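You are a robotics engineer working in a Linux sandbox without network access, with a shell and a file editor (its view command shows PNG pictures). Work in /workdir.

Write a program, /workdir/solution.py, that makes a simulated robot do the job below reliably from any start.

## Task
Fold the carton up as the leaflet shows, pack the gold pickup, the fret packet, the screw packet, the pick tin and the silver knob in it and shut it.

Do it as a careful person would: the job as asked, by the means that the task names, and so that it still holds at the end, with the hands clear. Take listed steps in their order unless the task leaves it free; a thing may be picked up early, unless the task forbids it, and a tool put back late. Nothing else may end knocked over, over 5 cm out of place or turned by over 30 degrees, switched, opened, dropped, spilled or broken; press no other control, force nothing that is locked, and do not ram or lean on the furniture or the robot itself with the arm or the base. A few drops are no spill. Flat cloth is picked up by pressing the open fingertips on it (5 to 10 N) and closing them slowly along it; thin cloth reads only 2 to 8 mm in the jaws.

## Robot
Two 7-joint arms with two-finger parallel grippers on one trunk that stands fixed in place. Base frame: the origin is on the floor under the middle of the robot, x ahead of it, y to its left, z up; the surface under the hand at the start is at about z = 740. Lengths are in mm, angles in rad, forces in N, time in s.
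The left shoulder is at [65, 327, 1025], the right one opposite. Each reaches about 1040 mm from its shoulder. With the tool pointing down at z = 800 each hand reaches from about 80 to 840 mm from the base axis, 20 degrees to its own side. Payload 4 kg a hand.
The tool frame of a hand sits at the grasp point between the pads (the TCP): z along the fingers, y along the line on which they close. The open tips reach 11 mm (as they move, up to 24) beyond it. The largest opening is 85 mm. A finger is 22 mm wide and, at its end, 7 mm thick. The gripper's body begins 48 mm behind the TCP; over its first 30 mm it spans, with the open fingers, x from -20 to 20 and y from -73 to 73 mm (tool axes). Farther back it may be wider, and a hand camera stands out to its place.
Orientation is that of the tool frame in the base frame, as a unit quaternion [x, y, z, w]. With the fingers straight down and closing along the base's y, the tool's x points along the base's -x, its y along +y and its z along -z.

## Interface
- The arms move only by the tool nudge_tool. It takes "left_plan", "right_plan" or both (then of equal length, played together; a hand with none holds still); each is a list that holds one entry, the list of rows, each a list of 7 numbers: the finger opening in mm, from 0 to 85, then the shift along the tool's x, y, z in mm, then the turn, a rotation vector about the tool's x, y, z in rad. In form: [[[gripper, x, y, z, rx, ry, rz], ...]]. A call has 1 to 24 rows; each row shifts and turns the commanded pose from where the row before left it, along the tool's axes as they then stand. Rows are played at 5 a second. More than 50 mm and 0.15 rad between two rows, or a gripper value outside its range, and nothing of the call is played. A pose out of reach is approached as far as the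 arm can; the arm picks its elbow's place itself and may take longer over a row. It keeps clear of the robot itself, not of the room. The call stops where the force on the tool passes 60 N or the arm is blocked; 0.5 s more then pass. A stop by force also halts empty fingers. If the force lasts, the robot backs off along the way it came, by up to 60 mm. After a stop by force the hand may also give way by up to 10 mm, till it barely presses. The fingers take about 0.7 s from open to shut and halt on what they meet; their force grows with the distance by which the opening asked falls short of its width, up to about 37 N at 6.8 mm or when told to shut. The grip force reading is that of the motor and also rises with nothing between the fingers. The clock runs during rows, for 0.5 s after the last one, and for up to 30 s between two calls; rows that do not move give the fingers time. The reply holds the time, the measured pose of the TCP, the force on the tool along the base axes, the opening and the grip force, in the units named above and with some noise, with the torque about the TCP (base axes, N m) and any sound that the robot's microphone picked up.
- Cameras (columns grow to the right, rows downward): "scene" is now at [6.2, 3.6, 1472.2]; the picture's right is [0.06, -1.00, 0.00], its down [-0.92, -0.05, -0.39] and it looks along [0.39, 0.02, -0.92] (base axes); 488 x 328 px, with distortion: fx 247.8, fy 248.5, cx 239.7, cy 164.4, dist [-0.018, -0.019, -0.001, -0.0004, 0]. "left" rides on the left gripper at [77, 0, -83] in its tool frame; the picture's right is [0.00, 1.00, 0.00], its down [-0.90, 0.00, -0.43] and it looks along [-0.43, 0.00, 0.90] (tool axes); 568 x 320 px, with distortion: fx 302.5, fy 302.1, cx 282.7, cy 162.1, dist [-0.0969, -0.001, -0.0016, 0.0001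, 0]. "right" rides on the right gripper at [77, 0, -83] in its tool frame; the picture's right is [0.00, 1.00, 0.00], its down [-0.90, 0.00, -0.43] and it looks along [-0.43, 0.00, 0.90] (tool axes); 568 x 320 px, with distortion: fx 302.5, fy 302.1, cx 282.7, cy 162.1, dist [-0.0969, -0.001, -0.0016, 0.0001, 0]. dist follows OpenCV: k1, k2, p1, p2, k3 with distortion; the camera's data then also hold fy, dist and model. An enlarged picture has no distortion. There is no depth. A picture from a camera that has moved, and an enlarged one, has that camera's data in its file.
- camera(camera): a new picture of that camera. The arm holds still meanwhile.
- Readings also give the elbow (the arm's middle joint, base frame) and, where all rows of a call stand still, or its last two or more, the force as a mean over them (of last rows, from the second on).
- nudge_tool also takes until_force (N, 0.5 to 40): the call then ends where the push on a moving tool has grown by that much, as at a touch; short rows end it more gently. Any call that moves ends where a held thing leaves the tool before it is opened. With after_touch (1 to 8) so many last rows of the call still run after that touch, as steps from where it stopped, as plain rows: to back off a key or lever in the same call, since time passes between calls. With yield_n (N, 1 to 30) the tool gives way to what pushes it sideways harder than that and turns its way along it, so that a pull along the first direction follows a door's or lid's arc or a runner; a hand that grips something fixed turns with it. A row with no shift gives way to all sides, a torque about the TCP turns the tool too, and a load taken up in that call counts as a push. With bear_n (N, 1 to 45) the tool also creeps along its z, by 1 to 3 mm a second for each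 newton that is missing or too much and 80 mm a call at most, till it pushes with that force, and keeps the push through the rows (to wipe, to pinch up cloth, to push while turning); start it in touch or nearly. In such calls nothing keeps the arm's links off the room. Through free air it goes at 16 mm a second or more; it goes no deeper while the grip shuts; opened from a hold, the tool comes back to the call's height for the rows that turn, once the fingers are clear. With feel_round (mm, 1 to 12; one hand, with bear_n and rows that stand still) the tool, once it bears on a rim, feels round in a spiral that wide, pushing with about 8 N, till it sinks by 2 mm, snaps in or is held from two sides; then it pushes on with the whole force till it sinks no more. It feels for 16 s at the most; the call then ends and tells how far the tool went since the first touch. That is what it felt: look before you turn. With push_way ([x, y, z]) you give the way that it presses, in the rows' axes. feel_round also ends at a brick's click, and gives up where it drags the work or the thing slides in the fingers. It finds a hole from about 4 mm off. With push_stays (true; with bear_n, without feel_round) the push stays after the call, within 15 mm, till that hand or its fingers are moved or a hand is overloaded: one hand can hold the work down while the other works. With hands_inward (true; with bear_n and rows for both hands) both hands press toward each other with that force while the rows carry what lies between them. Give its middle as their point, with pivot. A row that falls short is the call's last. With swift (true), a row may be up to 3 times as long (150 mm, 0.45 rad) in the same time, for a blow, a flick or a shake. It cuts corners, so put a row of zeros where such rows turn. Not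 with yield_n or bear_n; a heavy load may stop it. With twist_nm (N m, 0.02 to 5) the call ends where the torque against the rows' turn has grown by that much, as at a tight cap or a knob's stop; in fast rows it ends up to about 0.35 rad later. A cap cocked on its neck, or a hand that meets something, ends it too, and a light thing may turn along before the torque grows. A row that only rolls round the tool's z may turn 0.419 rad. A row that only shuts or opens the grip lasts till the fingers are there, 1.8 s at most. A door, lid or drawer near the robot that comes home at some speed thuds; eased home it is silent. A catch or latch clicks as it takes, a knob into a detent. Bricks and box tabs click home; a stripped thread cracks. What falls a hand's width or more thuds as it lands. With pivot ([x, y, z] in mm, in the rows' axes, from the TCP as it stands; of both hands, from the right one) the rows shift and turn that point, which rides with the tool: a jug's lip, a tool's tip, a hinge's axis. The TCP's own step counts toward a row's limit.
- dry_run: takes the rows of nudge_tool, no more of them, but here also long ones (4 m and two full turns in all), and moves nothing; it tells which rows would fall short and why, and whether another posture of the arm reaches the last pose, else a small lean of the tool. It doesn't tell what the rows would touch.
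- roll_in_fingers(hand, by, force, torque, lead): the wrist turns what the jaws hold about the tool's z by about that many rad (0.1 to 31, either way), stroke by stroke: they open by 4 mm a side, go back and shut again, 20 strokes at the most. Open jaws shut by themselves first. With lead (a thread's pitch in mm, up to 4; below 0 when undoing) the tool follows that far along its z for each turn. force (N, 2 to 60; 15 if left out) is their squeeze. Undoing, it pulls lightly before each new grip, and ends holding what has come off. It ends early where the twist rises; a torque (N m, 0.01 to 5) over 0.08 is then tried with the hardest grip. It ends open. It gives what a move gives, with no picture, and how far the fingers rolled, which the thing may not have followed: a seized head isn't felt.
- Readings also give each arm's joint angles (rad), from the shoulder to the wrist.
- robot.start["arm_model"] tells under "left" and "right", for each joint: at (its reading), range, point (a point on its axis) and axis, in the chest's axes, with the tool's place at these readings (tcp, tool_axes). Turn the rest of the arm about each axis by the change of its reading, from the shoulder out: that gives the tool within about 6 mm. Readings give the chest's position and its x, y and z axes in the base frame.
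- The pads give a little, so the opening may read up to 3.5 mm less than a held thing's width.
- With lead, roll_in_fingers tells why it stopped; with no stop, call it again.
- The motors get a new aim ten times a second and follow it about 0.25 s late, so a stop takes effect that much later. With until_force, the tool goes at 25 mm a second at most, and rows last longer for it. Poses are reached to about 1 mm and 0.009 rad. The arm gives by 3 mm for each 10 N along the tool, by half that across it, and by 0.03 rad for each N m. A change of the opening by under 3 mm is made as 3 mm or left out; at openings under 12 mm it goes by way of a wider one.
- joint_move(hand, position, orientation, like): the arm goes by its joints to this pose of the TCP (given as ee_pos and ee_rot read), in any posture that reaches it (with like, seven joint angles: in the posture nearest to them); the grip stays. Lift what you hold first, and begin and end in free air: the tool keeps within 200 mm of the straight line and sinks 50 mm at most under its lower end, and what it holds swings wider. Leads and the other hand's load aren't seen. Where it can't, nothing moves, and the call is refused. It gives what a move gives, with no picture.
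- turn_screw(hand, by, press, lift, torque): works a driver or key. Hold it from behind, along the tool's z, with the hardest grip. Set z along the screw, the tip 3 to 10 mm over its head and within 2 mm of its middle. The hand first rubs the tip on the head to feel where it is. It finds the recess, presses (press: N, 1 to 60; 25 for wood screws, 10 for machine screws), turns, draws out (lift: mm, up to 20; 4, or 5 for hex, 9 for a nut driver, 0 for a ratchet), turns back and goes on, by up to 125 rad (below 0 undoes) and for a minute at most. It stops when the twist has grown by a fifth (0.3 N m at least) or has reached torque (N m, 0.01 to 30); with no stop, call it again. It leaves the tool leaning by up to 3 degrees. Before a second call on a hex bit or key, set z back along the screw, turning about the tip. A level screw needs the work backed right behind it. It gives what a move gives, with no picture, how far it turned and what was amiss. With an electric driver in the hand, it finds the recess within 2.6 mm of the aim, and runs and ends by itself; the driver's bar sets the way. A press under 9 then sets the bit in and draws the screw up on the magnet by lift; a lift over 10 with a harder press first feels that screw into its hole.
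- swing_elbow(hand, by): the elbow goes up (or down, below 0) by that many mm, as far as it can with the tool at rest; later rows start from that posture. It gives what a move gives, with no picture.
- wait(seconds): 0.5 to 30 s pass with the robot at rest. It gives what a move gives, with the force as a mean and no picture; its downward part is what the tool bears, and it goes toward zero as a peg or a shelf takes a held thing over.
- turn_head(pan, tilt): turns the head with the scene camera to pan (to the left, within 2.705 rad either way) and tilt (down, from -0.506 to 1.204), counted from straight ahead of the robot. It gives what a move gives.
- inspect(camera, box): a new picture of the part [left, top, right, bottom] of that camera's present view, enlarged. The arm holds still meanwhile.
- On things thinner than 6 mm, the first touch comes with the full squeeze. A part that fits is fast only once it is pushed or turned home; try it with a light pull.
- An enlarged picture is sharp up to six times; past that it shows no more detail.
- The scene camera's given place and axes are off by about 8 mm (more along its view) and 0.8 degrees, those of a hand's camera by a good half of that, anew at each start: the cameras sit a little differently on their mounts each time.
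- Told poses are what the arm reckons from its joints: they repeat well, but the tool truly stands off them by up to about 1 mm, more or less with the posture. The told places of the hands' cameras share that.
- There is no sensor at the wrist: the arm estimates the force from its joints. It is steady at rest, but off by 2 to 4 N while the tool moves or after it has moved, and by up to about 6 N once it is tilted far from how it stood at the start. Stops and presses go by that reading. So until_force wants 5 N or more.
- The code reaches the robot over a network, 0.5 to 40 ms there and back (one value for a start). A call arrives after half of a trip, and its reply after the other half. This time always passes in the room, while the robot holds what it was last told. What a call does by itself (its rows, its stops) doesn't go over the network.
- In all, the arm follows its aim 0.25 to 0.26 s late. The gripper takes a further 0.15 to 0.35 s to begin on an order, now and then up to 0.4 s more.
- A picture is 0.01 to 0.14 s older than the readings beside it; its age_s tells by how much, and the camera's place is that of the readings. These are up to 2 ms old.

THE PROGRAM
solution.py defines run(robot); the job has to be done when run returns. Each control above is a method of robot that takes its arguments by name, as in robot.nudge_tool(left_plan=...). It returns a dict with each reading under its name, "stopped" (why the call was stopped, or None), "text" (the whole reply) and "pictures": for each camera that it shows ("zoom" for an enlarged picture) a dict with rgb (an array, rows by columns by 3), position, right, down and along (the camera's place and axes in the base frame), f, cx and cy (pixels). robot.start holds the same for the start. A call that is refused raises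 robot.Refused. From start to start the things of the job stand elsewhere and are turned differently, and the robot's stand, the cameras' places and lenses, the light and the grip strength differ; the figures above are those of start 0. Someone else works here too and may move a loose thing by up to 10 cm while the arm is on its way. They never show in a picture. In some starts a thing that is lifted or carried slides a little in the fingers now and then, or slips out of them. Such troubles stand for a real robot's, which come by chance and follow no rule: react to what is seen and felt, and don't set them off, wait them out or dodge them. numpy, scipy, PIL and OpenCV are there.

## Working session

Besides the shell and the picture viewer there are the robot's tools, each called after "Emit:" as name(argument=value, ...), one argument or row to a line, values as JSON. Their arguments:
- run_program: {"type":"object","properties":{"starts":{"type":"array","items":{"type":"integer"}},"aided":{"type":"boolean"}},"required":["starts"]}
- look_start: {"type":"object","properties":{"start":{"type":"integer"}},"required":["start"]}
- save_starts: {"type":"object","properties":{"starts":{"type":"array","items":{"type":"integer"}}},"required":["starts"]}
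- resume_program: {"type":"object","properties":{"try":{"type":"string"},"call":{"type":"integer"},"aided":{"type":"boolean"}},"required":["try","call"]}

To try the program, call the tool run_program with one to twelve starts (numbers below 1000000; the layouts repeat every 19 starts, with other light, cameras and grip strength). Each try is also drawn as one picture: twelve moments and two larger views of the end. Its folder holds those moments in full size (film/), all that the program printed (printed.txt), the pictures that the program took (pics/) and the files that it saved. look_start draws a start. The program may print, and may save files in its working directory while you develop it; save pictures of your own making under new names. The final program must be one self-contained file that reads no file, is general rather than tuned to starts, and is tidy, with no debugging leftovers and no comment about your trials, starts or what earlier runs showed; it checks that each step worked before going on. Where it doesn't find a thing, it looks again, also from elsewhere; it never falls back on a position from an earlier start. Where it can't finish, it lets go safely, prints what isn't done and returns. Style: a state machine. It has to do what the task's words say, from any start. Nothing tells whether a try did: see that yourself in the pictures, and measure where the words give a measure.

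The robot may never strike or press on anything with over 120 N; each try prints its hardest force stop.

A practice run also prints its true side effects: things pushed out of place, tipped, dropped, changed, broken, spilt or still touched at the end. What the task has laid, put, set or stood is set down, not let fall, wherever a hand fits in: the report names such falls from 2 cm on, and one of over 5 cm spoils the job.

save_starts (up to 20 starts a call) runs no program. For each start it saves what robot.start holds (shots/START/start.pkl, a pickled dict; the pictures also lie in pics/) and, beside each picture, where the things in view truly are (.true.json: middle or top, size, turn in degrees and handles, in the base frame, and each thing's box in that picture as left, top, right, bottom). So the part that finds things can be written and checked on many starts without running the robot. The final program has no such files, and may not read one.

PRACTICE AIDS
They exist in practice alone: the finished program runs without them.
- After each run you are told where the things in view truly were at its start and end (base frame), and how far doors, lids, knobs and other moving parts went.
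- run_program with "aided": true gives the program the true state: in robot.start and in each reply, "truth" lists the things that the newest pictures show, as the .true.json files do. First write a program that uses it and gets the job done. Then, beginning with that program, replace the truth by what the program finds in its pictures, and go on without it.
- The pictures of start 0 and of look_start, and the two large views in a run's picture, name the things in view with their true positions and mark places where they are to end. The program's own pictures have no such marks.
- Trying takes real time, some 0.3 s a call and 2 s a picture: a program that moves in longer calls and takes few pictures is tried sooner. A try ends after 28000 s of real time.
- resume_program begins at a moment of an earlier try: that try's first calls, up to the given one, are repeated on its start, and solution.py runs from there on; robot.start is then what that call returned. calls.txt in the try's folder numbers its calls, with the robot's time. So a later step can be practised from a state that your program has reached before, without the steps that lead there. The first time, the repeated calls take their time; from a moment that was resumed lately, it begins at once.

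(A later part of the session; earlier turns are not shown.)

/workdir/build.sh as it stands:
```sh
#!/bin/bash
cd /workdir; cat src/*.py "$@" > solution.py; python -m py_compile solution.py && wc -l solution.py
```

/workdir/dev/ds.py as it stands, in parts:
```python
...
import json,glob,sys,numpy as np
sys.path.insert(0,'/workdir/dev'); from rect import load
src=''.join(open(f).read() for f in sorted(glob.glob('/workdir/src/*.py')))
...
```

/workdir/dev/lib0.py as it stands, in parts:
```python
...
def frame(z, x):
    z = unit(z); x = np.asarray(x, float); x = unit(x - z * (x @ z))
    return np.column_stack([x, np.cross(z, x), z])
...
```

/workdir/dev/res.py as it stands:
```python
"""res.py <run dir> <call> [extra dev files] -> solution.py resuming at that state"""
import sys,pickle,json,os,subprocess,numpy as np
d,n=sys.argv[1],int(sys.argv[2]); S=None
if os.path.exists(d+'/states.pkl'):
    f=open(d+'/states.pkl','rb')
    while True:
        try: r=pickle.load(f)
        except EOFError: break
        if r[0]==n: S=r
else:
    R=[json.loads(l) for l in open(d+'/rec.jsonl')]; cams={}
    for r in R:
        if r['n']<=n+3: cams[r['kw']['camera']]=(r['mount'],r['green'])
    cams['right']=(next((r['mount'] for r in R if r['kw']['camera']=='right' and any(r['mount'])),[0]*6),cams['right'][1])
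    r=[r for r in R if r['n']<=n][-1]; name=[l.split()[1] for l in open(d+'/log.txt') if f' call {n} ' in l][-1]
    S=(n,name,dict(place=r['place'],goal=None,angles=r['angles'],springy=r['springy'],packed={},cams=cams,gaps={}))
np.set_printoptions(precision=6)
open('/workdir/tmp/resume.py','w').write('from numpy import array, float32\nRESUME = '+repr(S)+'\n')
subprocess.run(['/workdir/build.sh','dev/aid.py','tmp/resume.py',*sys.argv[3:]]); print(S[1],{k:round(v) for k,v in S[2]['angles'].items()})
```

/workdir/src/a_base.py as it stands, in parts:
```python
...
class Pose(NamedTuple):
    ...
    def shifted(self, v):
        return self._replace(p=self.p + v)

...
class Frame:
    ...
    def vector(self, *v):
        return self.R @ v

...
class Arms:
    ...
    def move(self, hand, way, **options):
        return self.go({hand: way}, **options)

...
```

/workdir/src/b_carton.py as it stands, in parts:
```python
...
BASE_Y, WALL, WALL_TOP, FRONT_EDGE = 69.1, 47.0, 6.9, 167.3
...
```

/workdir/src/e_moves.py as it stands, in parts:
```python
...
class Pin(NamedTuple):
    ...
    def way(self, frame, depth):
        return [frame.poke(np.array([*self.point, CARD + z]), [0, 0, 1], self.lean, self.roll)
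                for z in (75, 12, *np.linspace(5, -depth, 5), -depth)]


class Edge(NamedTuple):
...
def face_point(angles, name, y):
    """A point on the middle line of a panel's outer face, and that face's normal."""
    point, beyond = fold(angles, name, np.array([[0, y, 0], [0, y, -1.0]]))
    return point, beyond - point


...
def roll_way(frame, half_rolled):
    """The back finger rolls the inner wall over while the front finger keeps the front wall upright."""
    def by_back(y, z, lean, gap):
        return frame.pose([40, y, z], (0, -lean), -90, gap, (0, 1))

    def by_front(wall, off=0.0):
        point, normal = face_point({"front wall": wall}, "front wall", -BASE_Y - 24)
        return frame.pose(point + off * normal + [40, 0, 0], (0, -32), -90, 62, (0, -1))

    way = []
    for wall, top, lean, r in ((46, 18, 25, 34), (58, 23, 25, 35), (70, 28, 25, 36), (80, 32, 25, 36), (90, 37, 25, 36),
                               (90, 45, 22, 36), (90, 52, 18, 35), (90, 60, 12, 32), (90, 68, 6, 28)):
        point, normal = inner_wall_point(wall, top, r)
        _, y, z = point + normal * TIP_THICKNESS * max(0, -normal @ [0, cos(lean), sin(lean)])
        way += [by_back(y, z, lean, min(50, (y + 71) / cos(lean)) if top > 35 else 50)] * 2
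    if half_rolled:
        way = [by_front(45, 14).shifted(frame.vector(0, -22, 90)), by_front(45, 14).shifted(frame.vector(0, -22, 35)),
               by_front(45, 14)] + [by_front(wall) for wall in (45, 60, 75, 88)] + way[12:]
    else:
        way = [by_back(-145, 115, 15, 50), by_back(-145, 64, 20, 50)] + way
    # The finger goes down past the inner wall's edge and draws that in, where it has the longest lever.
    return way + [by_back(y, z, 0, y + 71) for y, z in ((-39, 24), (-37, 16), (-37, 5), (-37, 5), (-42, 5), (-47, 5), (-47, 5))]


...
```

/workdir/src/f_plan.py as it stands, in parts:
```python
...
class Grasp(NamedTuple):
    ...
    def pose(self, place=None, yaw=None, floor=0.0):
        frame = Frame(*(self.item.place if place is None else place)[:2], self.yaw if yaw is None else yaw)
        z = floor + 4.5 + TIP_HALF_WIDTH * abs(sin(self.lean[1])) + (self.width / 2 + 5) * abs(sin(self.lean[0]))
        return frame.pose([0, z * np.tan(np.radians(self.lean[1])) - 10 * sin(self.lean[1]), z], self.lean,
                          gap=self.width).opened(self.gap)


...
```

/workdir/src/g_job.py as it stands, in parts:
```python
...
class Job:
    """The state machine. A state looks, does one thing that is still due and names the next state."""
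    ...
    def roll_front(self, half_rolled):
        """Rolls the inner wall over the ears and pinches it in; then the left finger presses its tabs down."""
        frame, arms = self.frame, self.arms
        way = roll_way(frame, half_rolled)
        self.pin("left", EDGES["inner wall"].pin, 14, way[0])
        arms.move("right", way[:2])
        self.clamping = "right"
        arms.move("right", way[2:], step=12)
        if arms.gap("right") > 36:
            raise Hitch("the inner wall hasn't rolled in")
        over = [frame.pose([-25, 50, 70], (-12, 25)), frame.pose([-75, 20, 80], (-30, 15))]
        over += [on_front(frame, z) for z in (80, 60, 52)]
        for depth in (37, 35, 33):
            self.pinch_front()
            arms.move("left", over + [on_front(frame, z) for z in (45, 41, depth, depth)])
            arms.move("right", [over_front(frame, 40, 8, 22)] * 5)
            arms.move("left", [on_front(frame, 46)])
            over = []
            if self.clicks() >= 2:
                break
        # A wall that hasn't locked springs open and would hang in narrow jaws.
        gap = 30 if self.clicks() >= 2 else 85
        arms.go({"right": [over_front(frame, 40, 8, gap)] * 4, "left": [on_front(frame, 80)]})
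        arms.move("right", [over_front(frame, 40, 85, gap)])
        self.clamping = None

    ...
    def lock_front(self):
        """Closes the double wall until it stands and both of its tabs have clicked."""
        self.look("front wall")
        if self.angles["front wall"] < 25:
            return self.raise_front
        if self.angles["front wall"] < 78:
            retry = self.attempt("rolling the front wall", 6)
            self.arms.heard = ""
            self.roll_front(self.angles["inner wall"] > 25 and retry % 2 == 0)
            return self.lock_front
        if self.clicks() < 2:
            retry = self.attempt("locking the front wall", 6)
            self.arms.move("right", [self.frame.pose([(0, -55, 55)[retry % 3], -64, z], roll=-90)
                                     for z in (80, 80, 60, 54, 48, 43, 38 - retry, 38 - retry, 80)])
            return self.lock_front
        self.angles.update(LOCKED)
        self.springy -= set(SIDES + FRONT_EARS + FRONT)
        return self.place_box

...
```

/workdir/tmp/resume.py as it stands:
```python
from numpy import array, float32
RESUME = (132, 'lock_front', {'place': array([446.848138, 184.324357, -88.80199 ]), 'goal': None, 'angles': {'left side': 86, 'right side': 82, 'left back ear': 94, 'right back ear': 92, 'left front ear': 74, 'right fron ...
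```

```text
truly, at the start (base frame, mm): carton middle [547.0, 183.0, 741.0], turned -25.0 degrees; gold pickup middle [644.0, -69.0, 751.0], turned 32.0 degrees; carton inside top [547.0, 185.0, 743.0], turned -25.0 degrees; fret packet middle [760.0, 56.0, 749.0], turned -83.0 degrees; screw packet middle [765.0, -172.0, 750.0], turned -66.0 degrees; pick tin middle [722.0, -22.0, 748.0], turned 94.0 degrees; silver knob middle [566.0, -53.0, 750.0], turned 161.0 degrees; carton left back ear middle [473.0, 320.0, 741.0], turned to 0.0 degrees (shut 90.0, open 0.0); carton left side middle [433.0, 236.0, 741.0], turned to 0.0 degrees (shut 90.0, open 0.0); carton back wall middle [586.0, 267.0, 741.0], turned to -0.0 degrees (shut 90.0, open 0.0); carton left lid wing middle [520.0, 398.0, 741.0], turned to 0.0 degrees (shut 90.0, open 0.0); carton left front ear middle [393.0, 150.0, 741.0], turned to -0.0 degrees (shut 90.0, open 0.0); carton lid middle [623.0, 346.0, 741.0], turned to -0.0 degrees (shut 90.0, open 0.0); carton front wall middle [507.0, 99.0, 741.0], turned to -0.0 degrees (shut 90.0, open 0.0); carton wall top middle [496.0, 75.0, 741.0], turned to -0.0 degrees (shut 90.0, open 0.0); carton inner wall middle [485.0, 51.0, 741.0], turned to -0.0 degrees (shut 90.0, open 0.0)
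truly, at the end (base frame, mm): carton middle [415.0, 217.0, 741.0], turned -91.0 degrees; gold pickup middle [435.0, 276.0, 754.0], turned 89.0 degrees; carton inside top [416.0, 217.0, 743.0], turned -91.0 degrees; screw packet middle [390.0, 164.0, 753.0], turned -1.0 degrees; pick tin middle [442.0, 161.0, 751.0], turned 108.0 degrees; silver knob middle [382.0, 270.0, 753.0], turned 174.0 degrees; carton left lid wing middle [420.0, 313.0, 771.0], turned to 95.4 degrees (shut 90.0, open 0.0); carton left side middle [416.0, 319.0, 765.0], turned to 89.5 degrees (shut 90.0, open 0.0); carton left back ear middle [482.0, 292.0, 765.0], turned to 89.5 degrees (shut 90.0, open 0.0); carton left front ear middle [350.0, 291.0, 765.0], turned to 89.6 degrees (shut 90.0, open 0.0); carton right side middle [413.0, 116.0, 765.0], turned to 89.2 degrees (shut 90.0, open 0.0); carton right lid wing middle [418.0, 122.0, 771.0], turned to 95.3 degrees (shut 90.0, open 0.0); care case middle [407.0, 654.0, 756.0], turned -45.0 degrees; carton lid middle [422.0, 217.0, 788.0], turned to 92.6 degrees (shut 90.0, open 0.0); carton wall top middle [349.0, 218.0, 789.0], turned to 87.7 degrees (shut 90.0, open 0.0); carton right back ear middle [480.0, 141.0, 765.0], turned to 89.5 degrees (shut 90.0, open 0.0)
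truly, parts that move: carton left back ear turns from 90 (shut) to 0 (open) degrees: 0 at the start, -26.1 to 162.7 on the way, 89.5 at the end; carton left side turns from 90 (shut) to 0 (open) degrees: 0 at the start, 0 to 145.5 on the way, 89.5 at the end; carton back wall turns from 90 (shut) to 0 (open) degrees: -0 at the start, -0.1 to 90.7 on the way, 87.3 at the end; carton left lid wing turns from 90 (shut) to 0 (open) degrees: 0 at the start, 0 to 163.3 on the way, 95.4 at the end; carton left front ear turns from 90 (shut) to 0 (open) degrees: -0 at the start, -26.1 to 151.2 on the way, 89.6 at the end; carton lid turns from 90 (shut) to 0 (open) degrees: -0 at the start, -2.8 to 92.6 on the way, 92.6 at the end; carton front wall turns from 90 (shut) to 0 (open) degrees: -0 at the start, -0.1 to 90.5 on the way, 89.4 at the end; carton wall top turns from 90 (shut) to 0 (open) degrees: -0 at the start, -0.1 to 89.4 on the way, 87.7 at the end
pack: stopped in row 3 (right hand): the held thing left the tool
1354s LBE=90 LFE=90 LW=95 LS=90 L=93 RW=95 RS=89 WT=88 {'calibrating the cameras': 1, 'rocking the carton': 1, 'taking the pick tin': 1, 'taking the screw packet': 1, 'taking the fret packet': 2}

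start 230: the program ran to its end; ended at 834 s after 358 calls; force stops 0; side effects: none; picture: runs/082_start230/film.png
truly, at the start (base frame, mm): carton middle [455.0, 233.0, 741.0], turned -109.0 degrees; gold pickup middle [430.0, -17.0, 751.0], turned 126.0 degrees; carton inside top [457.0, 232.0, 743.0], turned -109.0 degrees; fret packet middle [524.0, -112.0, 749.0], turned 138.0 degrees; screw packet middle [408.0, -131.0, 750.0], turned -11.0 degrees; pick tin middle [524.0, -31.0, 748.0], turned -155.0 degrees; silver knob middle [319.0, -71.0, 750.0], turned 30.0 degrees; carton left side middle [496.0, 351.0, 741.0], turned to 0.0 degrees (shut 90.0, open 0.0); carton left back ear middle [583.0, 321.0, 741.0], turned to 0.0 degrees (shut 90.0, open 0.0); carton left front ear middle [406.0, 382.0, 741.0], turned to -0.0 degrees (shut 90.0, open 0.0); carton back wall middle [543.0, 203.0, 741.0], turned to -0.0 degrees (shut 90.0, open 0.0); carton left lid wing middle [666.0, 282.0, 741.0], turned to 0.0 degrees (shut 90.0, open 0.0); carton front wall middle [368.0, 263.0, 741.0], turned to -0.0 degrees (shut 90.0, open 0.0); carton wall top middle [342.0, 272.0, 741.0], turned to -0.0 degrees (shut 90.0, open 0.0); carton lid middle [626.0, 174.0, 741.0], turned to -0.0 degrees (shut 90.0, open 0.0); thumbwheel post middle [440.0, -294.0, 760.0], turned -90.0 degrees
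truly, at the end (base frame, mm): carton middle [393.0, 172.0, 741.0], turned -90.0 degrees; gold pickup middle [409.0, 229.0, 754.0], turned -90.0 degrees; carton inside top [394.0, 172.0, 743.0], turned -90.0 degrees; pick tin middle [421.0, 115.0, 751.0], turned -140.0 degrees; carton left lid wing middle [396.0, 267.0, 771.0], turned to 97.2 degrees (shut 90.0, open 0.0); carton left side middle [393.0, 274.0, 765.0], turned to 89.7 degrees (shut 90.0, open 0.0); carton right lid wing middle [397.0, 77.0, 771.0], turned to 95.6 degrees (shut 90.0, open 0.0); carton right side middle [393.0, 70.0, 765.0], turned to 89.1 degrees (shut 90.0, open 0.0); carton left back ear middle [459.0, 247.0, 765.0], turned to 89.4 degrees (shut 90.0, open 0.0); carton left front ear middle [327.0, 244.0, 765.0], turned to 89.6 degrees (shut 90.0, open 0.0); carton right back ear middle [459.0, 97.0, 765.0], turned to 89.4 degrees (shut 90.0, open 0.0); carton right front ear middle [327.0, 99.0, 765.0], turned to 89.6 degrees (shut 90.0, open 0.0); amber volume knob middle [370.0, -275.0, 748.0], turned -90.0 degrees; carton lid middle [399.0, 172.0, 789.0], turned to 92.1 degrees (shut 90.0, open 0.0); thumbwheel post middle [440.0, -294.0, 760.0], turned -90.0 degrees; carton wall top middle [327.0, 172.0, 789.0], turned to 88.3 degrees (shut 90.0, open 0.0)
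truly, parts that move: carton left side turns from 90 (shut) to 0 (open) degrees: 0 at the start, 0 to 146 on the way, 89.7 at the end; carton left back ear turns from 90 (shut) to 0 (open) degrees: 0 at the start, -27.6 to 163.1 on the way, 89.4 at the end; carton left front ear turns from 90 (shut) to 0 (open) degrees: -0 at the start, -27.6 to 144.9 on the way, 89.6 at the end; carton back wall turns from 90 (shut) to 0 (open) degrees: -0 at the start, -0.1 to 90.7 on the way, 87.7 at the end; carton left lid wing turns from 90 (shut) to 0 (open) degrees: 0 at the start, 0 to 163.5 on the way, 97.2 at the end; carton front wall turns from 90 (shut) to 0 (open) degrees: -0 at the start, -0.1 to 90.5 on the way, 89.4 at the end; carton wall top turns from 90 (shut) to 0 (open) degrees: -0 at the start, -0 to 97.2 on the way, 88.3 at the end; carton lid turns from 90 (shut) to 0 (open) degrees: -0 at the start, -1.2 to 92.1 on the way, 92.1 at the end
1251s LBE=89 LFE=90 LW=97 LS=90 L=92 RBE=89 RW=96 RS=89 {'calibrating the cameras': 1, 'taking the pick tin': 1, 'taking the gold pickup': 1, 'rocking the carton': 1}

start 237: the program ran to its end; ended at 738 s after 312 calls; force stops 0; side effects: none; picture: runs/082_start237/film.png
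truly, at the start (base frame, mm): carton middle [400.0, 131.0, 741.0], turned -69.0 degrees; gold pickup middle [499.0, -292.0, 751.0], turned 4.0 degrees; carton inside top [402.0, 132.0, 743.0], turned -69.0 degrees; fret packet middle [347.0, -146.0, 749.0], turned -157.0 degrees; screw packet middle [484.0, -117.0, 750.0], turned -26.0 degrees; pick tin middle [348.0, -243.0, 748.0], turned 36.0 degrees; silver knob middle [512.0, -184.0, 750.0], turned -5.0 degrees; thumbwheel post middle [440.0, -394.0, 760.0], turned -90.0 degrees; thumbwheel post middle [440.0, -438.0, 760.0], turned -90.0 degrees; carton back wall middle [487.0, 165.0, 741.0], turned to -0.0 degrees (shut 90.0, open 0.0); knurled gold stud middle [440.0, -482.0, 756.0], turned -90.0 degrees; amber volume knob middle [370.0, -375.0, 748.0], turned -90.0 degrees; saddle bridge middle [510.0, -460.0, 746.0], turned 0.0 degrees; black tone knob middle [370.0, -431.0, 748.0], turned -90.0 degrees; carton right side middle [445.0, 15.0, 741.0], turned to 0.0 degrees (shut 90.0, open 0.0); gold tailpiece middle [562.0, -460.0, 747.0], turned 0.0 degrees
truly, at the end (base frame, mm): carton middle [404.0, 169.0, 741.0], turned -87.0 degrees; gold pickup middle [416.0, 227.0, 754.0], turned 93.0 degrees; carton inside top [405.0, 169.0, 743.0], turned -87.0 degrees; fret packet middle [412.0, 172.0, 752.0], turned 3.0 degrees; screw packet middle [383.0, 111.0, 753.0], turned 3.0 degrees; pick tin middle [433.0, 114.0, 751.0], turned 54.0 degrees; silver knob middle [368.0, 218.0, 753.0], turned 16.0 degrees; carton left lid wing middle [403.0, 264.0, 771.0], turned to 97.0 degrees (shut 90.0, open 0.0); carton left side middle [398.0, 271.0, 765.0], turned to 89.9 degrees (shut 90.0, open 0.0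); carton right lid wing middle [412.0, 73.0, 771.0], turned to 93.1 degrees (shut 90.0, open 0.0); carton right side middle [409.0, 67.0, 765.0], turned to 89.1 degrees (shut 90.0, open 0.0); carton left back ear middle [464.0, 247.0, 765.0], turned to 92.7 degrees (shut 90.0, open 0.0); carton right front ear middle [341.0, 93.0, 765.0], turned to 89.6 degrees (shut 90.0, open 0.0); carton right back ear middle [472.0, 97.0, 765.0], turned to 92.1 degrees (shut 90.0, open 0.0); carton lid middle [410.0, 169.0, 788.0], turned to 92.4 degrees (shut 90.0, open 0.0); carton wall top middle [338.0, 166.0, 789.0], turned to 88.1 degrees (shut 90.0, open 0.0)
truly, parts that move: carton back wall turns from 90 (shut) to 0 (open) degrees: -0 at the start, -0.1 to 90.7 on the way, 88.9 at the end; carton right side turns from 90 (shut) to 0 (open) degrees: 0 at the start, 0 to 143.1 on the way, 89.1 at the end; carton front wall turns from 90 (shut) to 0 (open) degrees: -0 at the start, -0.1 to 90.5 on the way, 89.4 at the end; carton wall top turns from 90 (shut) to 0 (open) degrees: -0 at the start, -0 to 97 on the way, 88.1 at the end; carton inner wall turns from 90 (shut) to 0 (open) degrees: -0 at the start, -0 to 108.5 on the way, 91 at the end; carton right front ear turns from 90 (shut) to 0 (open) degrees: -0 at the start, -19.7 to 151.2 on the way, 89.6 at the end; carton left side turns from 90 (shut) to 0 (open) degrees: 0 at the start, 0 to 146.4 on the way, 89.9 at the end; carton right back ear turns from 90 (shut) to 0 (open) degrees: 0 at the start, -19.7 to 162 on the way, 92.1 at the end
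1160s LBE=93 LW=97 LS=90 L=92 RBE=92 RFE=90 RW=93 RS=89 WT=88 {'calibrating the cameras': 1, 'rocking the carton': 1}
```

```bash
cd /workdir; mkdir -p bak/src5; cp src/*.py bak/src5/; for d in runs/082_*; do echo "## $d"; awk '/== lock_front/{f=1} /== place_box/{f=0} f' $d/log.txt | grep "rolled\|heard\|force\|WT [0-9]*/\|STOP" | cut -c1-110 | sed 's/_mv2:[0-9]* < //; s/ < lock_front:[0-9]*//' | tr '\n' ';' | tr -s ' '; echo; done; grep -H "BAD\|HITCH\|TWISTED" runs/082_*/log.txt | cut -c1-170
```

```text
## runs/082_start230
 FW 42/40 WT 40/40 IW 7/5 ; rolled 152 25.7 [2.6 1.1 1.3]; > 156 roll_front:1669 heard: click, click; FW 90/90 WT 80/90 IW 100/89 ;
## runs/082_start231
 FW 54/47 WT 27/None IW 6/6 ; rolled 103 24.9 [ 2.6 -1.2 -2.6]; force 105 roll_front:1669 {'left': 38, 'right': 7}; > 106 roll_front:1670 heard: click, click; FW 90/88 WT 80/84 IW 100/None ;
## runs/082_start236
 FW 51/51 WT 27/24 IW 6/5 ; rolled 131 26.0 [ 3.1 -1.8 -2.5]; STOP 132 pinch_front:1647 < roll_front:1668 stopped in row 3 (right hand): the he; force 134 roll_front:1669 {'left': 42, 'right': 8}; > 135 roll_front:1670 heard: click, click; FW 90/90 WT 80/87 IW 100/92 ;
## runs/082_start237
 FW 39/39 WT 40/40 IW 7/6 ; rolled 103 25.5 [3.4 0.5 0.2]; > 105 roll_front:1669 heard: click, click; FW 90/90 WT 80/89 IW 100/90 ;
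## runs/082_start238
 FW 51/51 WT 27/26 IW 6/6 ; rolled 98 24.1 [ 1.6 -1.1 -1.3]; STOP 99 pinch_front:1647 < roll_front:1668 stopped in row 3 (right hand): the hel; force 101 roll_front:1669 {'left': 40, 'right': 7}; force 105 roll_front:1669 {'left': 39, 'right': 7}; > 106 roll_front:1670 heard: click, click; FW 90/89 WT 80/89 IW 100/90 ;
## runs/082_start239
 FW 51/48 WT 27/None IW 6/6 ; rolled 103 24.5 [1.6 0.9 3.6]; STOP 104 pinch_front:1647 < roll_front:1668 stopped in row 3 (right hand): the he; force 106 roll_front:1669 {'left': 40, 'right': 6}; > 107 roll_front:1670 heard: click, click; FW 90/89 WT 80/89 IW 100/None ;
## runs/082_start240
 FW 51/51 WT 27/26 IW 6/6 ; rolled 112 26.0 [2.1 0.7 1.1]; > 114 roll_front:1669 heard: click, click; FW 90/89 WT 80/89 IW 100/90 ;
## runs/082_start241
 FW 54/51 WT 27/26 IW 6/7 ; rolled 112 24.8 [1.8 0.4 1.3]; > 114 roll_front:1669 heard: click, click; FW 90/89 WT 80/89 IW 100/90 ;
## runs/082_start242
 FW 42/40 WT 40/38 IW 7/6 ; rolled 110 25.1 [3.2 0.4 1.3]; > 113 roll_front:1670 heard: click, click; FW 90/89 WT 80/90 IW 100/90 ;
## runs/082_start244
 FW 42/40 WT 40/38 IW 7/6 ; rolled 147 25.5 [2. 1.1 1.2]; > 151 roll_front:1669 heard: click, click; FW 90/89 WT 80/89 IW 100/90 ;
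## runs/082_start245
 FW 39/39 WT 40/39 IW 7/6 ; STOP 126 roll_front:1662 stopped in row 16 (right hand): the held thing left ; rolled 127 25.6 [2.4 0.8 1.2]; > 130 roll_front:1670 heard: click, click; FW 90/89 WT 80/90 IW 100/89 ;
## runs/082_start246
 FW 42/39 WT 40/38 IW 7/7 ; rolled 112 21.2 [ 0.7 -0.1 1.6]; > 115 roll_front:1670 heard: click, click; FW 90/90 WT 80/89 IW 100/90 ;
runs/082_start230/log.txt:   TWISTED 54 left [ 61. -23.  63. 109.  20.  82. 147.]
runs/082_start230/log.txt:   TWISTED 65 left [ 62. -24.  63. 109.  21.  83. 146.]
runs/082_start230/log.txt:   TWISTED 82 left [117. -37. 102. 106.  38.  70. 153.]
runs/082_start230/log.txt:   TWISTED 94 left [116. -41.  97. 106.  43.  74. 148.]
runs/082_start230/log.txt:   TWISTED 106 left [117. -37. 102. 105.  38.  70. 153.]
runs/082_start230/log.txt:   TWISTED 111 left [117. -36. 103. 106.  37.  69. 154.]
runs/082_start230/log.txt:      LS 72/80 BAD
runs/082_start230/log.txt:      RS 86/78 BAD
runs/082_start231/log.txt:      LW 70/55 BAD
runs/082_start231/log.txt:      LW 70/55 BAD
runs/082_start231/log.txt:   HITCH stopped in row 4 (right hand): the held thing left the tool
runs/082_start236/log.txt:   TWISTED 24 left [ 63. -25.  62. 109.  22.  83. 144.]
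runs/082_start236/log.txt:   TWISTED 35 left [ 62. -24.  63. 109.  21.  83. 145.]
runs/082_start236/log.txt:   TWISTED 52 left [114. -39. 101. 104.  41.  72. 156.]
runs/082_start236/log.txt:   TWISTED 64 left [113. -42.  98. 103.  43.  75. 153.]
runs/082_start236/log.txt:   TWISTED 76 left [114. -37. 104. 104.  38.  71. 159.]
runs/082_start236/log.txt:   TWISTED 81 left [114. -38. 102. 103.  40.  72. 157.]
runs/082_start236/log.txt:      LS 72/81 BAD
runs/082_start236/log.txt:      RS 86/77 BAD
runs/082_start238/log.txt:   TWISTED 38 right [168. -38. 115.  95.  36.  71. 119.]
runs/082_start241/log.txt:      LS 70/80 BAD
runs/082_start241/log.txt:      RS 88/78 BAD
runs/082_start242/log.txt:   TWISTED 23 left [ 65. -27.  63. 109.  24.  84. 142.]
runs/082_start242/log.txt:   TWISTED 40 left [118. -37. 102. 105.  39.  71. 153.]
runs/082_start242/log.txt:   TWISTED 52 left [117. -39. 100. 105.  40.  72. 152.]
runs/082_start242/log.txt:   TWISTED 64 left [118. -34. 106. 105.  36.  68. 156.]
runs/082_start242/log.txt:   TWISTED 69 left [118. -36. 104. 105.  38.  70. 154.]
runs/082_start244/log.txt:   TWISTED 49 left [ 67. -29.  62. 109.  25.  85. 139.]
runs/082_start244/log.txt:   TWISTED 60 left [ 60. -23.  63. 109.  20.  82. 148.]
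runs/082_start244/log.txt:   TWISTED 77 left [119. -37. 103. 105.  38.  70. 151.]
runs/082_start244/log.txt:   TWISTED 89 left [118. -39.  99. 105.  41.  72. 149.]
runs/082_start244/log.txt:   TWISTED 101 left [119. -36. 104. 105.  37.  69. 153.]
runs/082_start244/log.txt:   TWISTED 106 left [119. -36. 104. 105.  37.  69. 153.]
runs/082_start245/log.txt:      LS 70/79 BAD
runs/082_start245/log.txt:      RS 86/77 BAD
runs/082_start245/log.txt:   HITCH the pick tin isn't in the jaws
runs/082_start246/log.txt:   HITCH stopped in row 3 (right hand): the held thing left the tool
```

```bash
cd /workdir; cat > tmp/e.py <<'EOF'
import sys; sys.path.insert(0,'/workdir/dev'); from ed import *
sub('G', """            arms.move("right", [over_front(frame, 40, 8, 22)] * 5)
""", """            arms.move("right", [over_front(frame, 40, 8, gap) for gap in [12] * 8 + [22] * 5])
""")
EOF
python tmp/e.py; cat > tmp/x.py <<'EOF'
STOP_AT = ("place_box",)
_pf = Job.pinch_front; _k = [0]
def _pf2(self):
    _k[0] += 1
    if _k[0] > 3: _pf(self)
Job.pinch_front = _pf2
_rf = Job.roll_front
_of = over_front
def over_front(frame, x, z, gap, rock=0.0):
    return _of(frame, x, z, max(gap, 24) if _k[0] <= 3 else gap, rock)
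EOF
python dev/res.py runs/076_start237 107 tmp/x.py; sed -n '205,235p' runs/076_start236/log.txt | cut -c1-160
```

```text
1997 solution.py
lock_front {'left side': 82, 'right side': 84, 'left back ear': 94, 'right back ear': 92, 'left front ear': 78, 'right front ear': 80, 'front wall': 51, 'wall top': 27, 'inner wall': 6}
   items fret 0.93 [-0.8 -1.9]
   pick fret packet [ 416.2 -108.9  159. ] yaw -201 (0, 0) 30 56
   moved fret packet [417.0, -107.0, 749.0] -> [412.0, 186.0, 752.0] tilt 0
   items silver 1.10 [2.4 1.1] | screw 0.86 [ 0.7 -2. ] | fret 0.80 [ 1.1 -0.8] | pick 0.74 [ 1.6 -1.4]
== pack call 290 t=717
   post 291 [-111   22 -109  106   21   82  148] [ -8  -6  17 109   2  77 174] far
   fit [399.6 181.5 -88. ] share 0.98 err [-1.4 -2.5 -0. ] tilt 0 | LFE=90 LW=97 LS=89
   items gold 0.93 [-0.4 -2. ]
   items gold 0.64 [-2.4 -1. ]
   pick gold pickup [557.6 -16.  110. ] yaw -250 (0, 0) 37 63
   STOP 300 _mv2:1948 < pick:1516 < _p:1887 < pack:1740 stopped in row 4 (right hand): the force on the tool changed by as much as was asked; the commanded pose
   HITCH a finger met something beside the gold pickup
== pack call 301 t=735
   post 302 [-111   22 -109  106   21   82  148] [ 16  -9  37 109   5  77 169] far
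   moved gold pickup [560.0, -15.0, 751.0] -> [565.0, 45.0, 751.0] tilt 0
   fit [399.7 181.4 -88. ] share 0.98 err [-1.3 -2.6 -0. ] tilt 0 | LFE=90 LW=97 LS=89
   items gold 0.94 [-0.9 -2. ]
   items screw 0.57 [177.5 -87.4]
   HITCH the gold pickup is no longer where it was seen
== pack call 310 t=748
   post 311 [-111   22 -109  106   21   82  148] [ 12  -8  34 109   5  77 170] far
   fit [399.7 181.5 -88. ] share 0.98 err [-1.3 -2.5 -0. ] tilt 0 | LFE=90 LW=97 LS=89
   items gold 0.94 [-0.7 -1.8]
   items 
   HITCH the gold pickup is no longer where it was seen
== pack call 319 t=763
   post 320 [-111   22 -109  106   21   82  147] [  9  -7  32 109   4  77 171] far
   fit [399.7 181.4 -88.1] share 0.98 err [-1.3 -2.6 -0.1] tilt 0 | LFE=90 LW=97 LS=89
   items gold 0.95 [-0.9 -1.6]
   items screw 0.55 [177.  -88.2]
   HITCH the gold pickup is no longer where it was seen
```

Emit:
resume_program(
  try="076_start237",
  call=107,
  aided=true,
)

```text
start 237: the program ran to its end; ended at 434 s after 63 calls; force stops 0; side effects: none; picture: runs/083_start237/film.png
truly, at the start (base frame, mm): carton middle [400.0, 131.0, 741.0], turned -69.0 degrees; gold pickup middle [499.0, -292.0, 751.0], turned 4.0 degrees; carton inside top [402.0, 132.0, 743.0], turned -69.0 degrees; fret packet middle [347.0, -146.0, 749.0], turned -157.0 degrees; screw packet middle [484.0, -117.0, 750.0], turned -26.0 degrees; pick tin middle [348.0, -243.0, 748.0], turned 36.0 degrees; silver knob middle [512.0, -184.0, 750.0], turned -5.0 degrees; thumbwheel post middle [440.0, -394.0, 760.0], turned -90.0 degrees; thumbwheel post middle [440.0, -438.0, 760.0], turned -90.0 degrees; carton back wall middle [487.0, 165.0, 741.0], turned to -0.0 degrees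 (shut 90.0, open 0.0); knurled gold stud middle [440.0, -482.0, 756.0], turned -90.0 degrees; amber volume knob middle [370.0, -375.0, 748.0], turned -90.0 degrees; saddle bridge middle [510.0, -460.0, 746.0], turned 0.0 degrees; black tone knob middle [370.0, -431.0, 748.0], turned -90.0 degrees; carton right side middle [445.0, 15.0, 741.0], turned to 0.0 degrees (shut 90.0, open 0.0); gold tailpiece middle [562.0, -460.0, 747.0], turned 0.0 degrees
truly, at the end (base frame, mm): carton middle [484.0, 156.0, 741.0], turned -90.0 degrees; gold pickup middle [499.0, -292.0, 751.0], turned 4.0 degrees; carton inside top [485.0, 156.0, 743.0], turned -90.0 degrees; fret packet middle [347.0, -146.0, 749.0], turned -157.0 degrees; screw packet middle [484.0, -117.0, 750.0], turned -26.0 degrees; pick tin middle [348.0, -243.0, 748.0], turned 36.0 degrees; silver knob middle [512.0, -184.0, 750.0], turned -5.0 degrees; carton left side middle [484.0, 259.0, 765.0], turned to 86.6 degrees (shut 90.0, open 0.0); carton left front ear middle [415.0, 230.0, 767.0], turned to 84.5 degrees (shut 90.0, open 0.0); carton right side middle [483.0, 52.0, 765.0], turned to 85.5 degrees (shut 90.0, open 0.0); carton left back ear middle [547.0, 232.0, 766.0], turned to 95.6 degrees (shut 90.0, open 0.0); carton right front ear middle [414.0, 82.0, 767.0], turned to 83.6 degrees (shut 90.0, open 0.0); carton right back ear middle [547.0, 78.0, 767.0], turned to 94.7 degrees (shut 90.0, open 0.0); carton inner wall middle [407.0, 156.0, 796.0], turned to 42.8 degrees (shut 90.0, open 0.0); carton wall top middle [386.0, 156.0, 781.0], turned to 56.5 degrees (shut 90.0, open 0.0); care case middle [650.0, 525.0, 756.0], turned -90.0 degrees
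truly, parts that move: carton back wall turns from 90 (shut) to 0 (open) degrees: -0 at the start, -0 to 0.4 on the way, 0.1 at the end; carton right side turns from 90 (shut) to 0 (open) degrees: 0 at the start, 0 to 90 on the way, 85.5 at the end; carton left side turns from 90 (shut) to 0 (open) degrees: 78.7 at the start, 78.1 to 90 on the way, 86.6 at the end; carton left front ear turns from 90 (shut) to 0 (open) degrees: 78.2 at the start, 78.2 to 89.6 on the way, 84.5 at the end; carton left back ear turns from 90 (shut) to 0 (open) degrees: 96 at the start, 95.6 to 96 on the way, 95.6 at the end; carton right front ear turns from 90 (shut) to 0 (open) degrees: 77.9 at the start, 77.9 to 89.6 on the way, 83.6 at the end; carton right back ear turns from 90 (shut) to 0 (open) degrees: 95.1 at the start, 94.7 to 95.1 on the way, 94.7 at the end; carton inner wall turns from 90 (shut) to 0 (open) degrees: 5.5 at the start, 5.5 to 78.2 on the way, 42.8 at the end
lock_front: the inner wall hasn't rolled in
lock_front: the inner wall hasn't rolled in
lock_front: the inner wall hasn't rolled in
lock_front: the inner wall hasn't rolled in
lock_front: the inner wall hasn't rolled in
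Gave up: rolling the front wall failed 6 times. Not done: lock_front, place_box, raise_back_wall, crease_lid, stand_up, pack, check_packing, shut.
234s IW=43 LBE=96 LFE=84 LS=87 RBE=95 RFE=84 RS=86 WT=56 {'rolling the front wall': 6, 'recovering in lock_front': 4}
```

```bash
cd /workdir; tail -n +3 $(ls -d runs/* | tail -1)/log.txt | cut -c1-170; cat > tmp/x.py <<'EOF'
STOP_AT = ("shut",)
EOF
python dev/res.py runs/076_start236 310 tmp/x.py
```

```text
   fit [472.3 158.2 -88.1] share 0.98 err [-2.7 -0.8 -0.1] tilt 0 | IW=6 LBE=96 LFE=78 LS=79 RBE=95 RFE=78 RS=78 WT=26
      FW 51/51 WT 27/26 IW 6/6 
   pin 110 left (-3, 45) [-6.1  2.1 18.3] [ -7  77 -59  58  39  92 139] [ 464.  391. 1125.]
   rolled 113 25.5 [ 3.  -0.3  0.3]
== lock_front call 124 t=298
   post 125 [-57  43 -82 102  44  75 145] [ 24  25  -9  93   4  62 146] 
   fit [463.9 157.6 -90.2] share 0.99 err [-3.1 -0.4 -0.2] tilt 0 | IW=36 LBE=96 LFE=85 LS=87 RBE=95 RFE=84 RS=86 WT=56
      FW 51/51 WT 33/56 IW 70/36 BAD
   pin 127 left (-3, 45) [-5.8  3.1 21.5] [ -7  77 -60  60  40  92 139] [ 464.  390. 1126.]
   rolled 130 53.5 [5.1 1.4 5. ]
   HITCH the inner wall hasn't rolled in
== lock_front call 133 t=326
   post 134 [-57  41 -80 103  42  74 146] [ 23  25 -11  93   5  63 145] 
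   fit [467.1 157.5 -90.3] share 0.99 err [-2.9 -0.5  0.7] tilt 0 | IW=36 LBE=96 LFE=84 LS=87 RBE=95 RFE=84 RS=86 WT=56
      FW 51/51 WT 33/56 IW 70/36 BAD
   pin 136 left (-3, 45) [-8.4  3.3 21. ] [ -6  77 -58  58  38  93 140] [ 464.  385. 1128.]
   rolled 138 51.1 [6.9 0.5 5.8]
   HITCH the inner wall hasn't rolled in
== lock_front call 141 t=348
   post 142 [-56  40 -78 102  41  73 147] [ 16  26 -21  93  10  63 141] 
   fit [471.6 156.6 -90. ] share 0.99 err [-2.4 -0.4 -0. ] tilt 0 | IW=39 LBE=96 LFE=84 LS=87 RBE=95 RFE=84 RS=86 WT=56
      FW 51/52 WT 33/56 IW 70/39 BAD
   pin 144 left (-3, 45) [-6.1  2.9 22.4] [ -6  76 -57  57  37  93 141] [ 465.  381. 1129.]
   rolled 147 52.1 [5.1 0.9 4.2]
   HITCH the inner wall hasn't rolled in
== lock_front call 150 t=378
   post 151 [-55  39 -76 102  39  72 148] [ 19  25 -15  93   7  62 143] 
   fit [474.1 156.3 -90.1] share 0.99 err [-2.9 -0.7 -0.1] tilt 0 | IW=39 LBE=96 LFE=84 LS=87 RBE=95 RFE=84 RS=86 WT=56
      FW 51/51 WT 33/56 IW 70/39 BAD
   pin 153 left (-3, 45) [-8.4  3.2 24. ] [ -5  76 -56  56  36  93 142] [ 465.  375. 1131.]
   rolled 155 50.0 [4.8 2.5 8.2]
   HITCH the inner wall hasn't rolled in
   joints 158 _mv2:1971 < withdraw:1236 < _main:1932 left [ -1.  65. -57.  41.  31. 113. 144.]
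== lock_front call 158 t=400
   post 159 [-55  37 -74 103  37  70 151] [ 17  26 -20  93  10  63 141] 
   fit [477.2 155.4 -89.9] share 0.99 err [-2.8 -0.6  0.1] tilt 0 | IW=43 LBE=96 LFE=84 LS=87 RBE=95 RFE=84 RS=86 WT=53
      FW 51/51 WT 33/53 IW 70/43 BAD
   pin 161 left (-3, 45) [-8.1  2.7 23.6] [ -5  76 -54  55  35  93 143] [ 465.  372. 1132.]
   rolled 164 55.3 [4.4 0.4 4.3]
   HITCH the inner wall hasn't rolled in
   joints 167 _mv2:1971 < withdraw:1236 < _main:1932 left [ -1.  65. -56.  39.  30. 113. 145.]
== lock_front call 167 t=429
   post 168 [-54  36 -72 102  36  70 151] [ 17  25 -18  93   8  63 142] 
   fit [480.7 155.2 -90. ] share 0.99 err [-3.3 -0.8  0. ] tilt 0 | IW=43 LBE=96 LFE=84 LS=87 RBE=95 RFE=84 RS=86 WT=56
      FW 51/51 WT 33/56 IW 70/43 BAD
   peek 170 end IW=43 LBE=96 LFE=84 LS=87 RBE=95 RFE=84 RS=86 WT=56 [484.0, 156.0, 741.0] -90.0
1987 solution.py
pack {'left side': 89, 'right side': 89, 'left back ear': 94, 'right back ear': 96, 'left front ear': 90, 'right front ear': 90, 'front wall': 90, 'wall top': 80, 'inner wall': 100, 'base': 0, 'back wall': 40, 'lid': 0, 'left wing': 98, 'right wing': 88, 'flap': 48}
```

Emit:
resume_program(
  try="076_start236",
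  call=310,
  aided=true,
)

```text
start 236: the program ran to its end; ended at 831 s after 53 calls; force stops 0; side effects: none; picture: runs/084_start236/film.png
truly, at the start (base frame, mm): carton middle [388.0, 161.0, 741.0], turned -72.0 degrees; gold pickup middle [560.0, -15.0, 751.0], turned 111.0 degrees; carton inside top [389.0, 162.0, 743.0], turned -72.0 degrees; fret packet middle [417.0, -107.0, 749.0], turned -110.0 degrees; screw packet middle [324.0, -188.0, 750.0], turned -170.0 degrees; pick tin middle [382.0, -21.0, 748.0], turned 178.0 degrees; silver knob middle [588.0, -81.0, 750.0], turned 151.0 degrees; thumbwheel post middle [440.0, -344.0, 760.0], turned -90.0 degrees; box leaflet middle [779.0, -126.0, 873.0], turned -107.0 degrees; amber volume knob middle [370.0, -325.0, 748.0], turned -90.0 degrees; thumbwheel post middle [440.0, -388.0, 760.0], turned -90.0 degrees; carton right side middle [426.0, 42.0, 741.0], turned to 0.0 degrees (shut 90.0, open 0.0); carton back wall middle [476.0, 190.0, 741.0], turned to -0.0 degrees (shut 90.0, open 0.0); carton right back ear middle [514.0, 71.0, 741.0], turned to 0.0 degrees (shut 90.0, open 0.0); saddle bridge middle [510.0, -410.0, 746.0], turned 0.0 degrees; gold tailpiece middle [562.0, -410.0, 747.0], turned 0.0 degrees
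truly, at the end (base frame, mm): carton middle [401.0, 184.0, 741.0], turned -88.0 degrees; gold pickup middle [412.0, 241.0, 754.0], turned -88.0 degrees; carton inside top [403.0, 184.0, 743.0], turned -88.0 degrees; fret packet middle [412.0, 186.0, 752.0], turned 2.0 degrees; screw packet middle [379.0, 126.0, 753.0], turned -178.0 degrees; pick tin middle [431.0, 128.0, 751.0], turned -165.0 degrees; silver knob middle [365.0, 232.0, 753.0], turned 167.0 degrees; carton wall top middle [335.0, 181.0, 789.0], turned to 86.9 degrees (shut 90.0, open 0.0); carton inner wall middle [339.0, 182.0, 766.0], turned to 92.2 degrees (shut 90.0, open 0.0); carton front wall middle [332.0, 181.0, 765.0], turned to 89.4 degrees (shut 90.0, open 0.0); carton right front ear middle [338.0, 109.0, 766.0], turned to 89.6 degrees (shut 90.0, open 0.0); carton right side middle [405.0, 82.0, 765.0], turned to 89.0 degrees (shut 90.0, open 0.0); carton left side middle [398.0, 286.0, 765.0], turned to 89.1 degrees (shut 90.0, open 0.0); carton right back ear middle [467.0, 110.0, 765.0], turned to 95.9 degrees (shut 90.0, open 0.0); carton left back ear middle [463.0, 261.0, 765.0], turned to 93.6 degrees (shut 90.0, open 0.0); carton back wall middle [488.0, 187.0, 757.0], turned to 40.0 degrees (shut 90.0, open 0.0)
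truly, parts that move: carton right side turns from 90 (shut) to 0 (open) degrees: 0 at the start, 0 to 143 on the way, 89 at the end; carton back wall turns from 90 (shut) to 0 (open) degrees: -0 at the start, -0.1 to 89.8 on the way, 40 at the end; carton right back ear turns from 90 (shut) to 0 (open) degrees: 0 at the start, -19.3 to 164.5 on the way, 95.9 at the end; carton front wall turns from 90 (shut) to 0 (open) degrees: -0 at the start, -0.1 to 95 on the way, 89.4 at the end; carton wall top turns from 90 (shut) to 0 (open) degrees: -0 at the start, -0 to 88.9 on the way, 86.9 at the end; carton inner wall turns from 90 (shut) to 0 (open) degrees: -0 at the start, -1.3 to 112.7 on the way, 92.2 at the end; carton right front ear turns from 90 (shut) to 0 (open) degrees: -0 at the start, -19.3 to 151.9 on the way, 89.6 at the end; carton left side turns from 90 (shut) to 0 (open) degrees: 0 at the start, 0 to 146.6 on the way, 89.1 at the end
pack: the gold pickup is no longer where it was seen
95s BW=40 FW=89 IW=92 LBE=94 LS=89 RBE=96 RFE=90 RS=89 WT=87 {'taking the gold pickup': 2}
```

```bash
cd /workdir; grep -v "post\|fit \[" $(ls -d runs/* | tail -1)/log.txt | cut -c1-170
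```

```text
== pack call 311 t=748
   items gold 0.94 [-0.9 -1.8]
   items 
   HITCH the gold pickup is no longer where it was seen
== pack call 320 t=762
   items gold 0.94 [-0.6 -1.9]
   items 
   pick gold pickup [564.4  43.1 109. ] yaw -161 (0, 0) 69 85
== pack call 335 t=786
   moved gold pickup [565.0, 45.0, 751.0] -> [556.0, -38.0, 751.0] tilt 0
   items gold 0.92 [-1.9 -2.1]
   items gold 0.62 [-3.9 -1.1]
   pick gold pickup [552.1 -39.1 109. ] yaw -251 (0, 0) 37 63
   moved gold pickup [556.0, -38.0, 751.0] -> [412.0, 241.0, 754.0] tilt 0
   items screw 0.88 [ 0.4 -1.8] | gold 0.82 [ 1.6 -1. ] | fret 0.82 [ 0.6 -0.8] | pick 0.71 [ 1.7 -1.1] | silver 0.60 [2.4 0.1]
== pack call 353 t=818
   items 
== check_packing call 359 t=823
   items screw 0.86 [ 0.2 -2.3] | gold 0.82 [ 1.6 -1. ] | fret 0.80 [ 0.6 -1.3] | pick 0.72 [ 1.9 -1.7] | silver 0.60 [2.9 0.1]
== shut call 362 t=830
   peek 363 end BW=40 FW=89 IW=92 LBE=94 LS=89 RBE=96 RFE=90 RS=89 WT=87 [401.0, 184.0, 741.0] -88.0
```

```bash
cd /workdir; cat > tmp/e.py <<'EOF'
import sys; sys.path.insert(0,'/workdir/dev'); from ed import *
sub('E', """    def by_front(wall, off=0.0):
        point, normal = face_point({"front wall": wall}, "front wall", -BASE_Y - 24)
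        return frame.pose(point + off * normal + [40, 0, 0], (0, -32), -90, 62, (0, -1))
""", """    def by_front(wall, off=0.0, r=24, gap=85):
        point, normal = face_point({"front wall": wall}, "front wall", -BASE_Y - r)
        return frame.pose(point + off * normal + [40, 0, 0], (0, -32), -90, gap, (0, -1))
""")
sub('E', """        way = [by_front(45, 14).shifted(frame.vector(0, -22, 90)), by_front(45, 14).shifted(frame.vector(0, -22, 35)),
               by_front(45, 14)] + [by_front(wall) for wall in (45, 60, 75, 88)] + way[12:]
""", """        way = ([by_front(45, 14).shifted(frame.vector(0, -22, z)) for z in (90, 35)] + [by_front(45, 14)]
               + [by_front(wall) for wall in (45, 60, 75, 88)]
               + [by_front(90, 0, 39, gap) for gap in (85, 75, 65, 55, 46, 46, 46)] + way[12:])
""")
EOF
python tmp/e.py; cat > tmp/x.py <<'EOF'
STOP_AT = ("place_box",)
_pf = Job.pinch_front; _k = [0]
def _pf2(self):
    _k[0] += 1
    if _k[0] > 3: _pf(self)
Job.pinch_front = _pf2
_rf = Job.roll_front
def _rf2(self, h):
    if self.tries["rolling the front wall"] > 2: raise StopIteration
    _rf(self, h)
Job.roll_front = _rf2
_of = over_front
def over_front(frame, x, z, gap, rock=0.0):
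    return _of(frame, x, z, max(gap, 24) if _k[0] <= 3 else gap, rock)
EOF
sed -i 's/self.roll_front(self.angles\["inner wall"\] > 25 and retry % 2 == 0)/self.roll_front(self.angles["inner wall"] > 25 and retry % 3 < 2)/' src/g_job.py
python dev/res.py runs/076_start237 107 tmp/x.py
```

```text
2002 solution.py
lock_front {'left side': 82, 'right side': 84, 'left back ear': 94, 'right back ear': 92, 'left front ear': 78, 'right front ear': 80, 'front wall': 51, 'wall top': 27, 'inner wall': 6}
```

Emit:
resume_program(
  try="076_start237",
  call=107,
  aided=true,
)

```text
start 237: the program ran to its end; ended at 338 s after 33 calls; force stops 0; side effects: none; picture: runs/085_start237/film.png
truly, at the start (base frame, mm): carton middle [400.0, 131.0, 741.0], turned -69.0 degrees; gold pickup middle [499.0, -292.0, 751.0], turned 4.0 degrees; carton inside top [402.0, 132.0, 743.0], turned -69.0 degrees; fret packet middle [347.0, -146.0, 749.0], turned -157.0 degrees; screw packet middle [484.0, -117.0, 750.0], turned -26.0 degrees; pick tin middle [348.0, -243.0, 748.0], turned 36.0 degrees; silver knob middle [512.0, -184.0, 750.0], turned -5.0 degrees; thumbwheel post middle [440.0, -394.0, 760.0], turned -90.0 degrees; thumbwheel post middle [440.0, -438.0, 760.0], turned -90.0 degrees; carton back wall middle [487.0, 165.0, 741.0], turned to -0.0 degrees (shut 90.0, open 0.0); knurled gold stud middle [440.0, -482.0, 756.0], turned -90.0 degrees; amber volume knob middle [370.0, -375.0, 748.0], turned -90.0 degrees; saddle bridge middle [510.0, -460.0, 746.0], turned 0.0 degrees; black tone knob middle [370.0, -431.0, 748.0], turned -90.0 degrees; carton right side middle [445.0, 15.0, 741.0], turned to 0.0 degrees (shut 90.0, open 0.0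); gold tailpiece middle [562.0, -460.0, 747.0], turned 0.0 degrees
truly, at the end (base frame, mm): carton middle [467.0, 157.0, 742.0], turned -90.0 degrees; gold pickup middle [499.0, -292.0, 751.0], turned 4.0 degrees; carton inside top [468.0, 157.0, 743.0], turned -90.0 degrees; fret packet middle [347.0, -146.0, 749.0], turned -157.0 degrees; screw packet middle [484.0, -117.0, 750.0], turned -26.0 degrees; pick tin middle [348.0, -243.0, 748.0], turned 36.0 degrees; silver knob middle [512.0, -184.0, 750.0], turned -5.0 degrees; carton left side middle [466.0, 259.0, 765.0], turned to 89.2 degrees (shut 90.0, open 0.0); carton right side middle [467.0, 55.0, 765.0], turned to 89.2 degrees (shut 90.0, open 0.0); carton left front ear middle [400.0, 229.0, 765.0], turned to 89.6 degrees (shut 90.0, open 0.0); carton left back ear middle [529.0, 233.0, 765.0], turned to 95.7 degrees (shut 90.0, open 0.0); carton right front ear middle [401.0, 84.0, 765.0], turned to 89.6 degrees (shut 90.0, open 0.0); carton right back ear middle [531.0, 82.0, 765.0], turned to 94.8 degrees (shut 90.0, open 0.0); carton wall top middle [401.0, 157.0, 789.0], turned to 89.1 degrees (shut 90.0, open 0.0); care case middle [650.0, 525.0, 756.0], turned -90.0 degrees; carton inner wall middle [404.0, 157.0, 766.0], turned to 90.0 degrees (shut 90.0, open 0.0)
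truly, parts that move: carton back wall turns from 90 (shut) to 0 (open) degrees: -0 at the start, -0 to 0.6 on the way, 0.4 at the end; carton right side turns from 90 (shut) to 0 (open) degrees: 0 at the start, 0 to 89.2 on the way, 89.2 at the end; carton left side turns from 90 (shut) to 0 (open) degrees: 78.7 at the start, 78.1 to 89.2 on the way, 89.2 at the end; carton left front ear turns from 90 (shut) to 0 (open) degrees: 78.2 at the start, 78.2 to 90 on the way, 89.6 at the end; carton left back ear turns from 90 (shut) to 0 (open) degrees: 96 at the start, 95.7 to 96 on the way, 95.7 at the end; carton right front ear turns from 90 (shut) to 0 (open) degrees: 77.9 at the start, 77.9 to 90 on the way, 89.6 at the end; carton right back ear turns from 90 (shut) to 0 (open) degrees: 95.1 at the start, 94.8 to 95.1 on the way, 94.8 at the end; carton inner wall turns from 90 (shut) to 0 (open) degrees: 5.5 at the start, 5.5 to 108.5 on the way, 90 at the end
120s IW=90 LBE=96 LFE=90 LS=89 RBE=95 RFE=90 RS=89 WT=89 {'rolling the front wall': 1}
```

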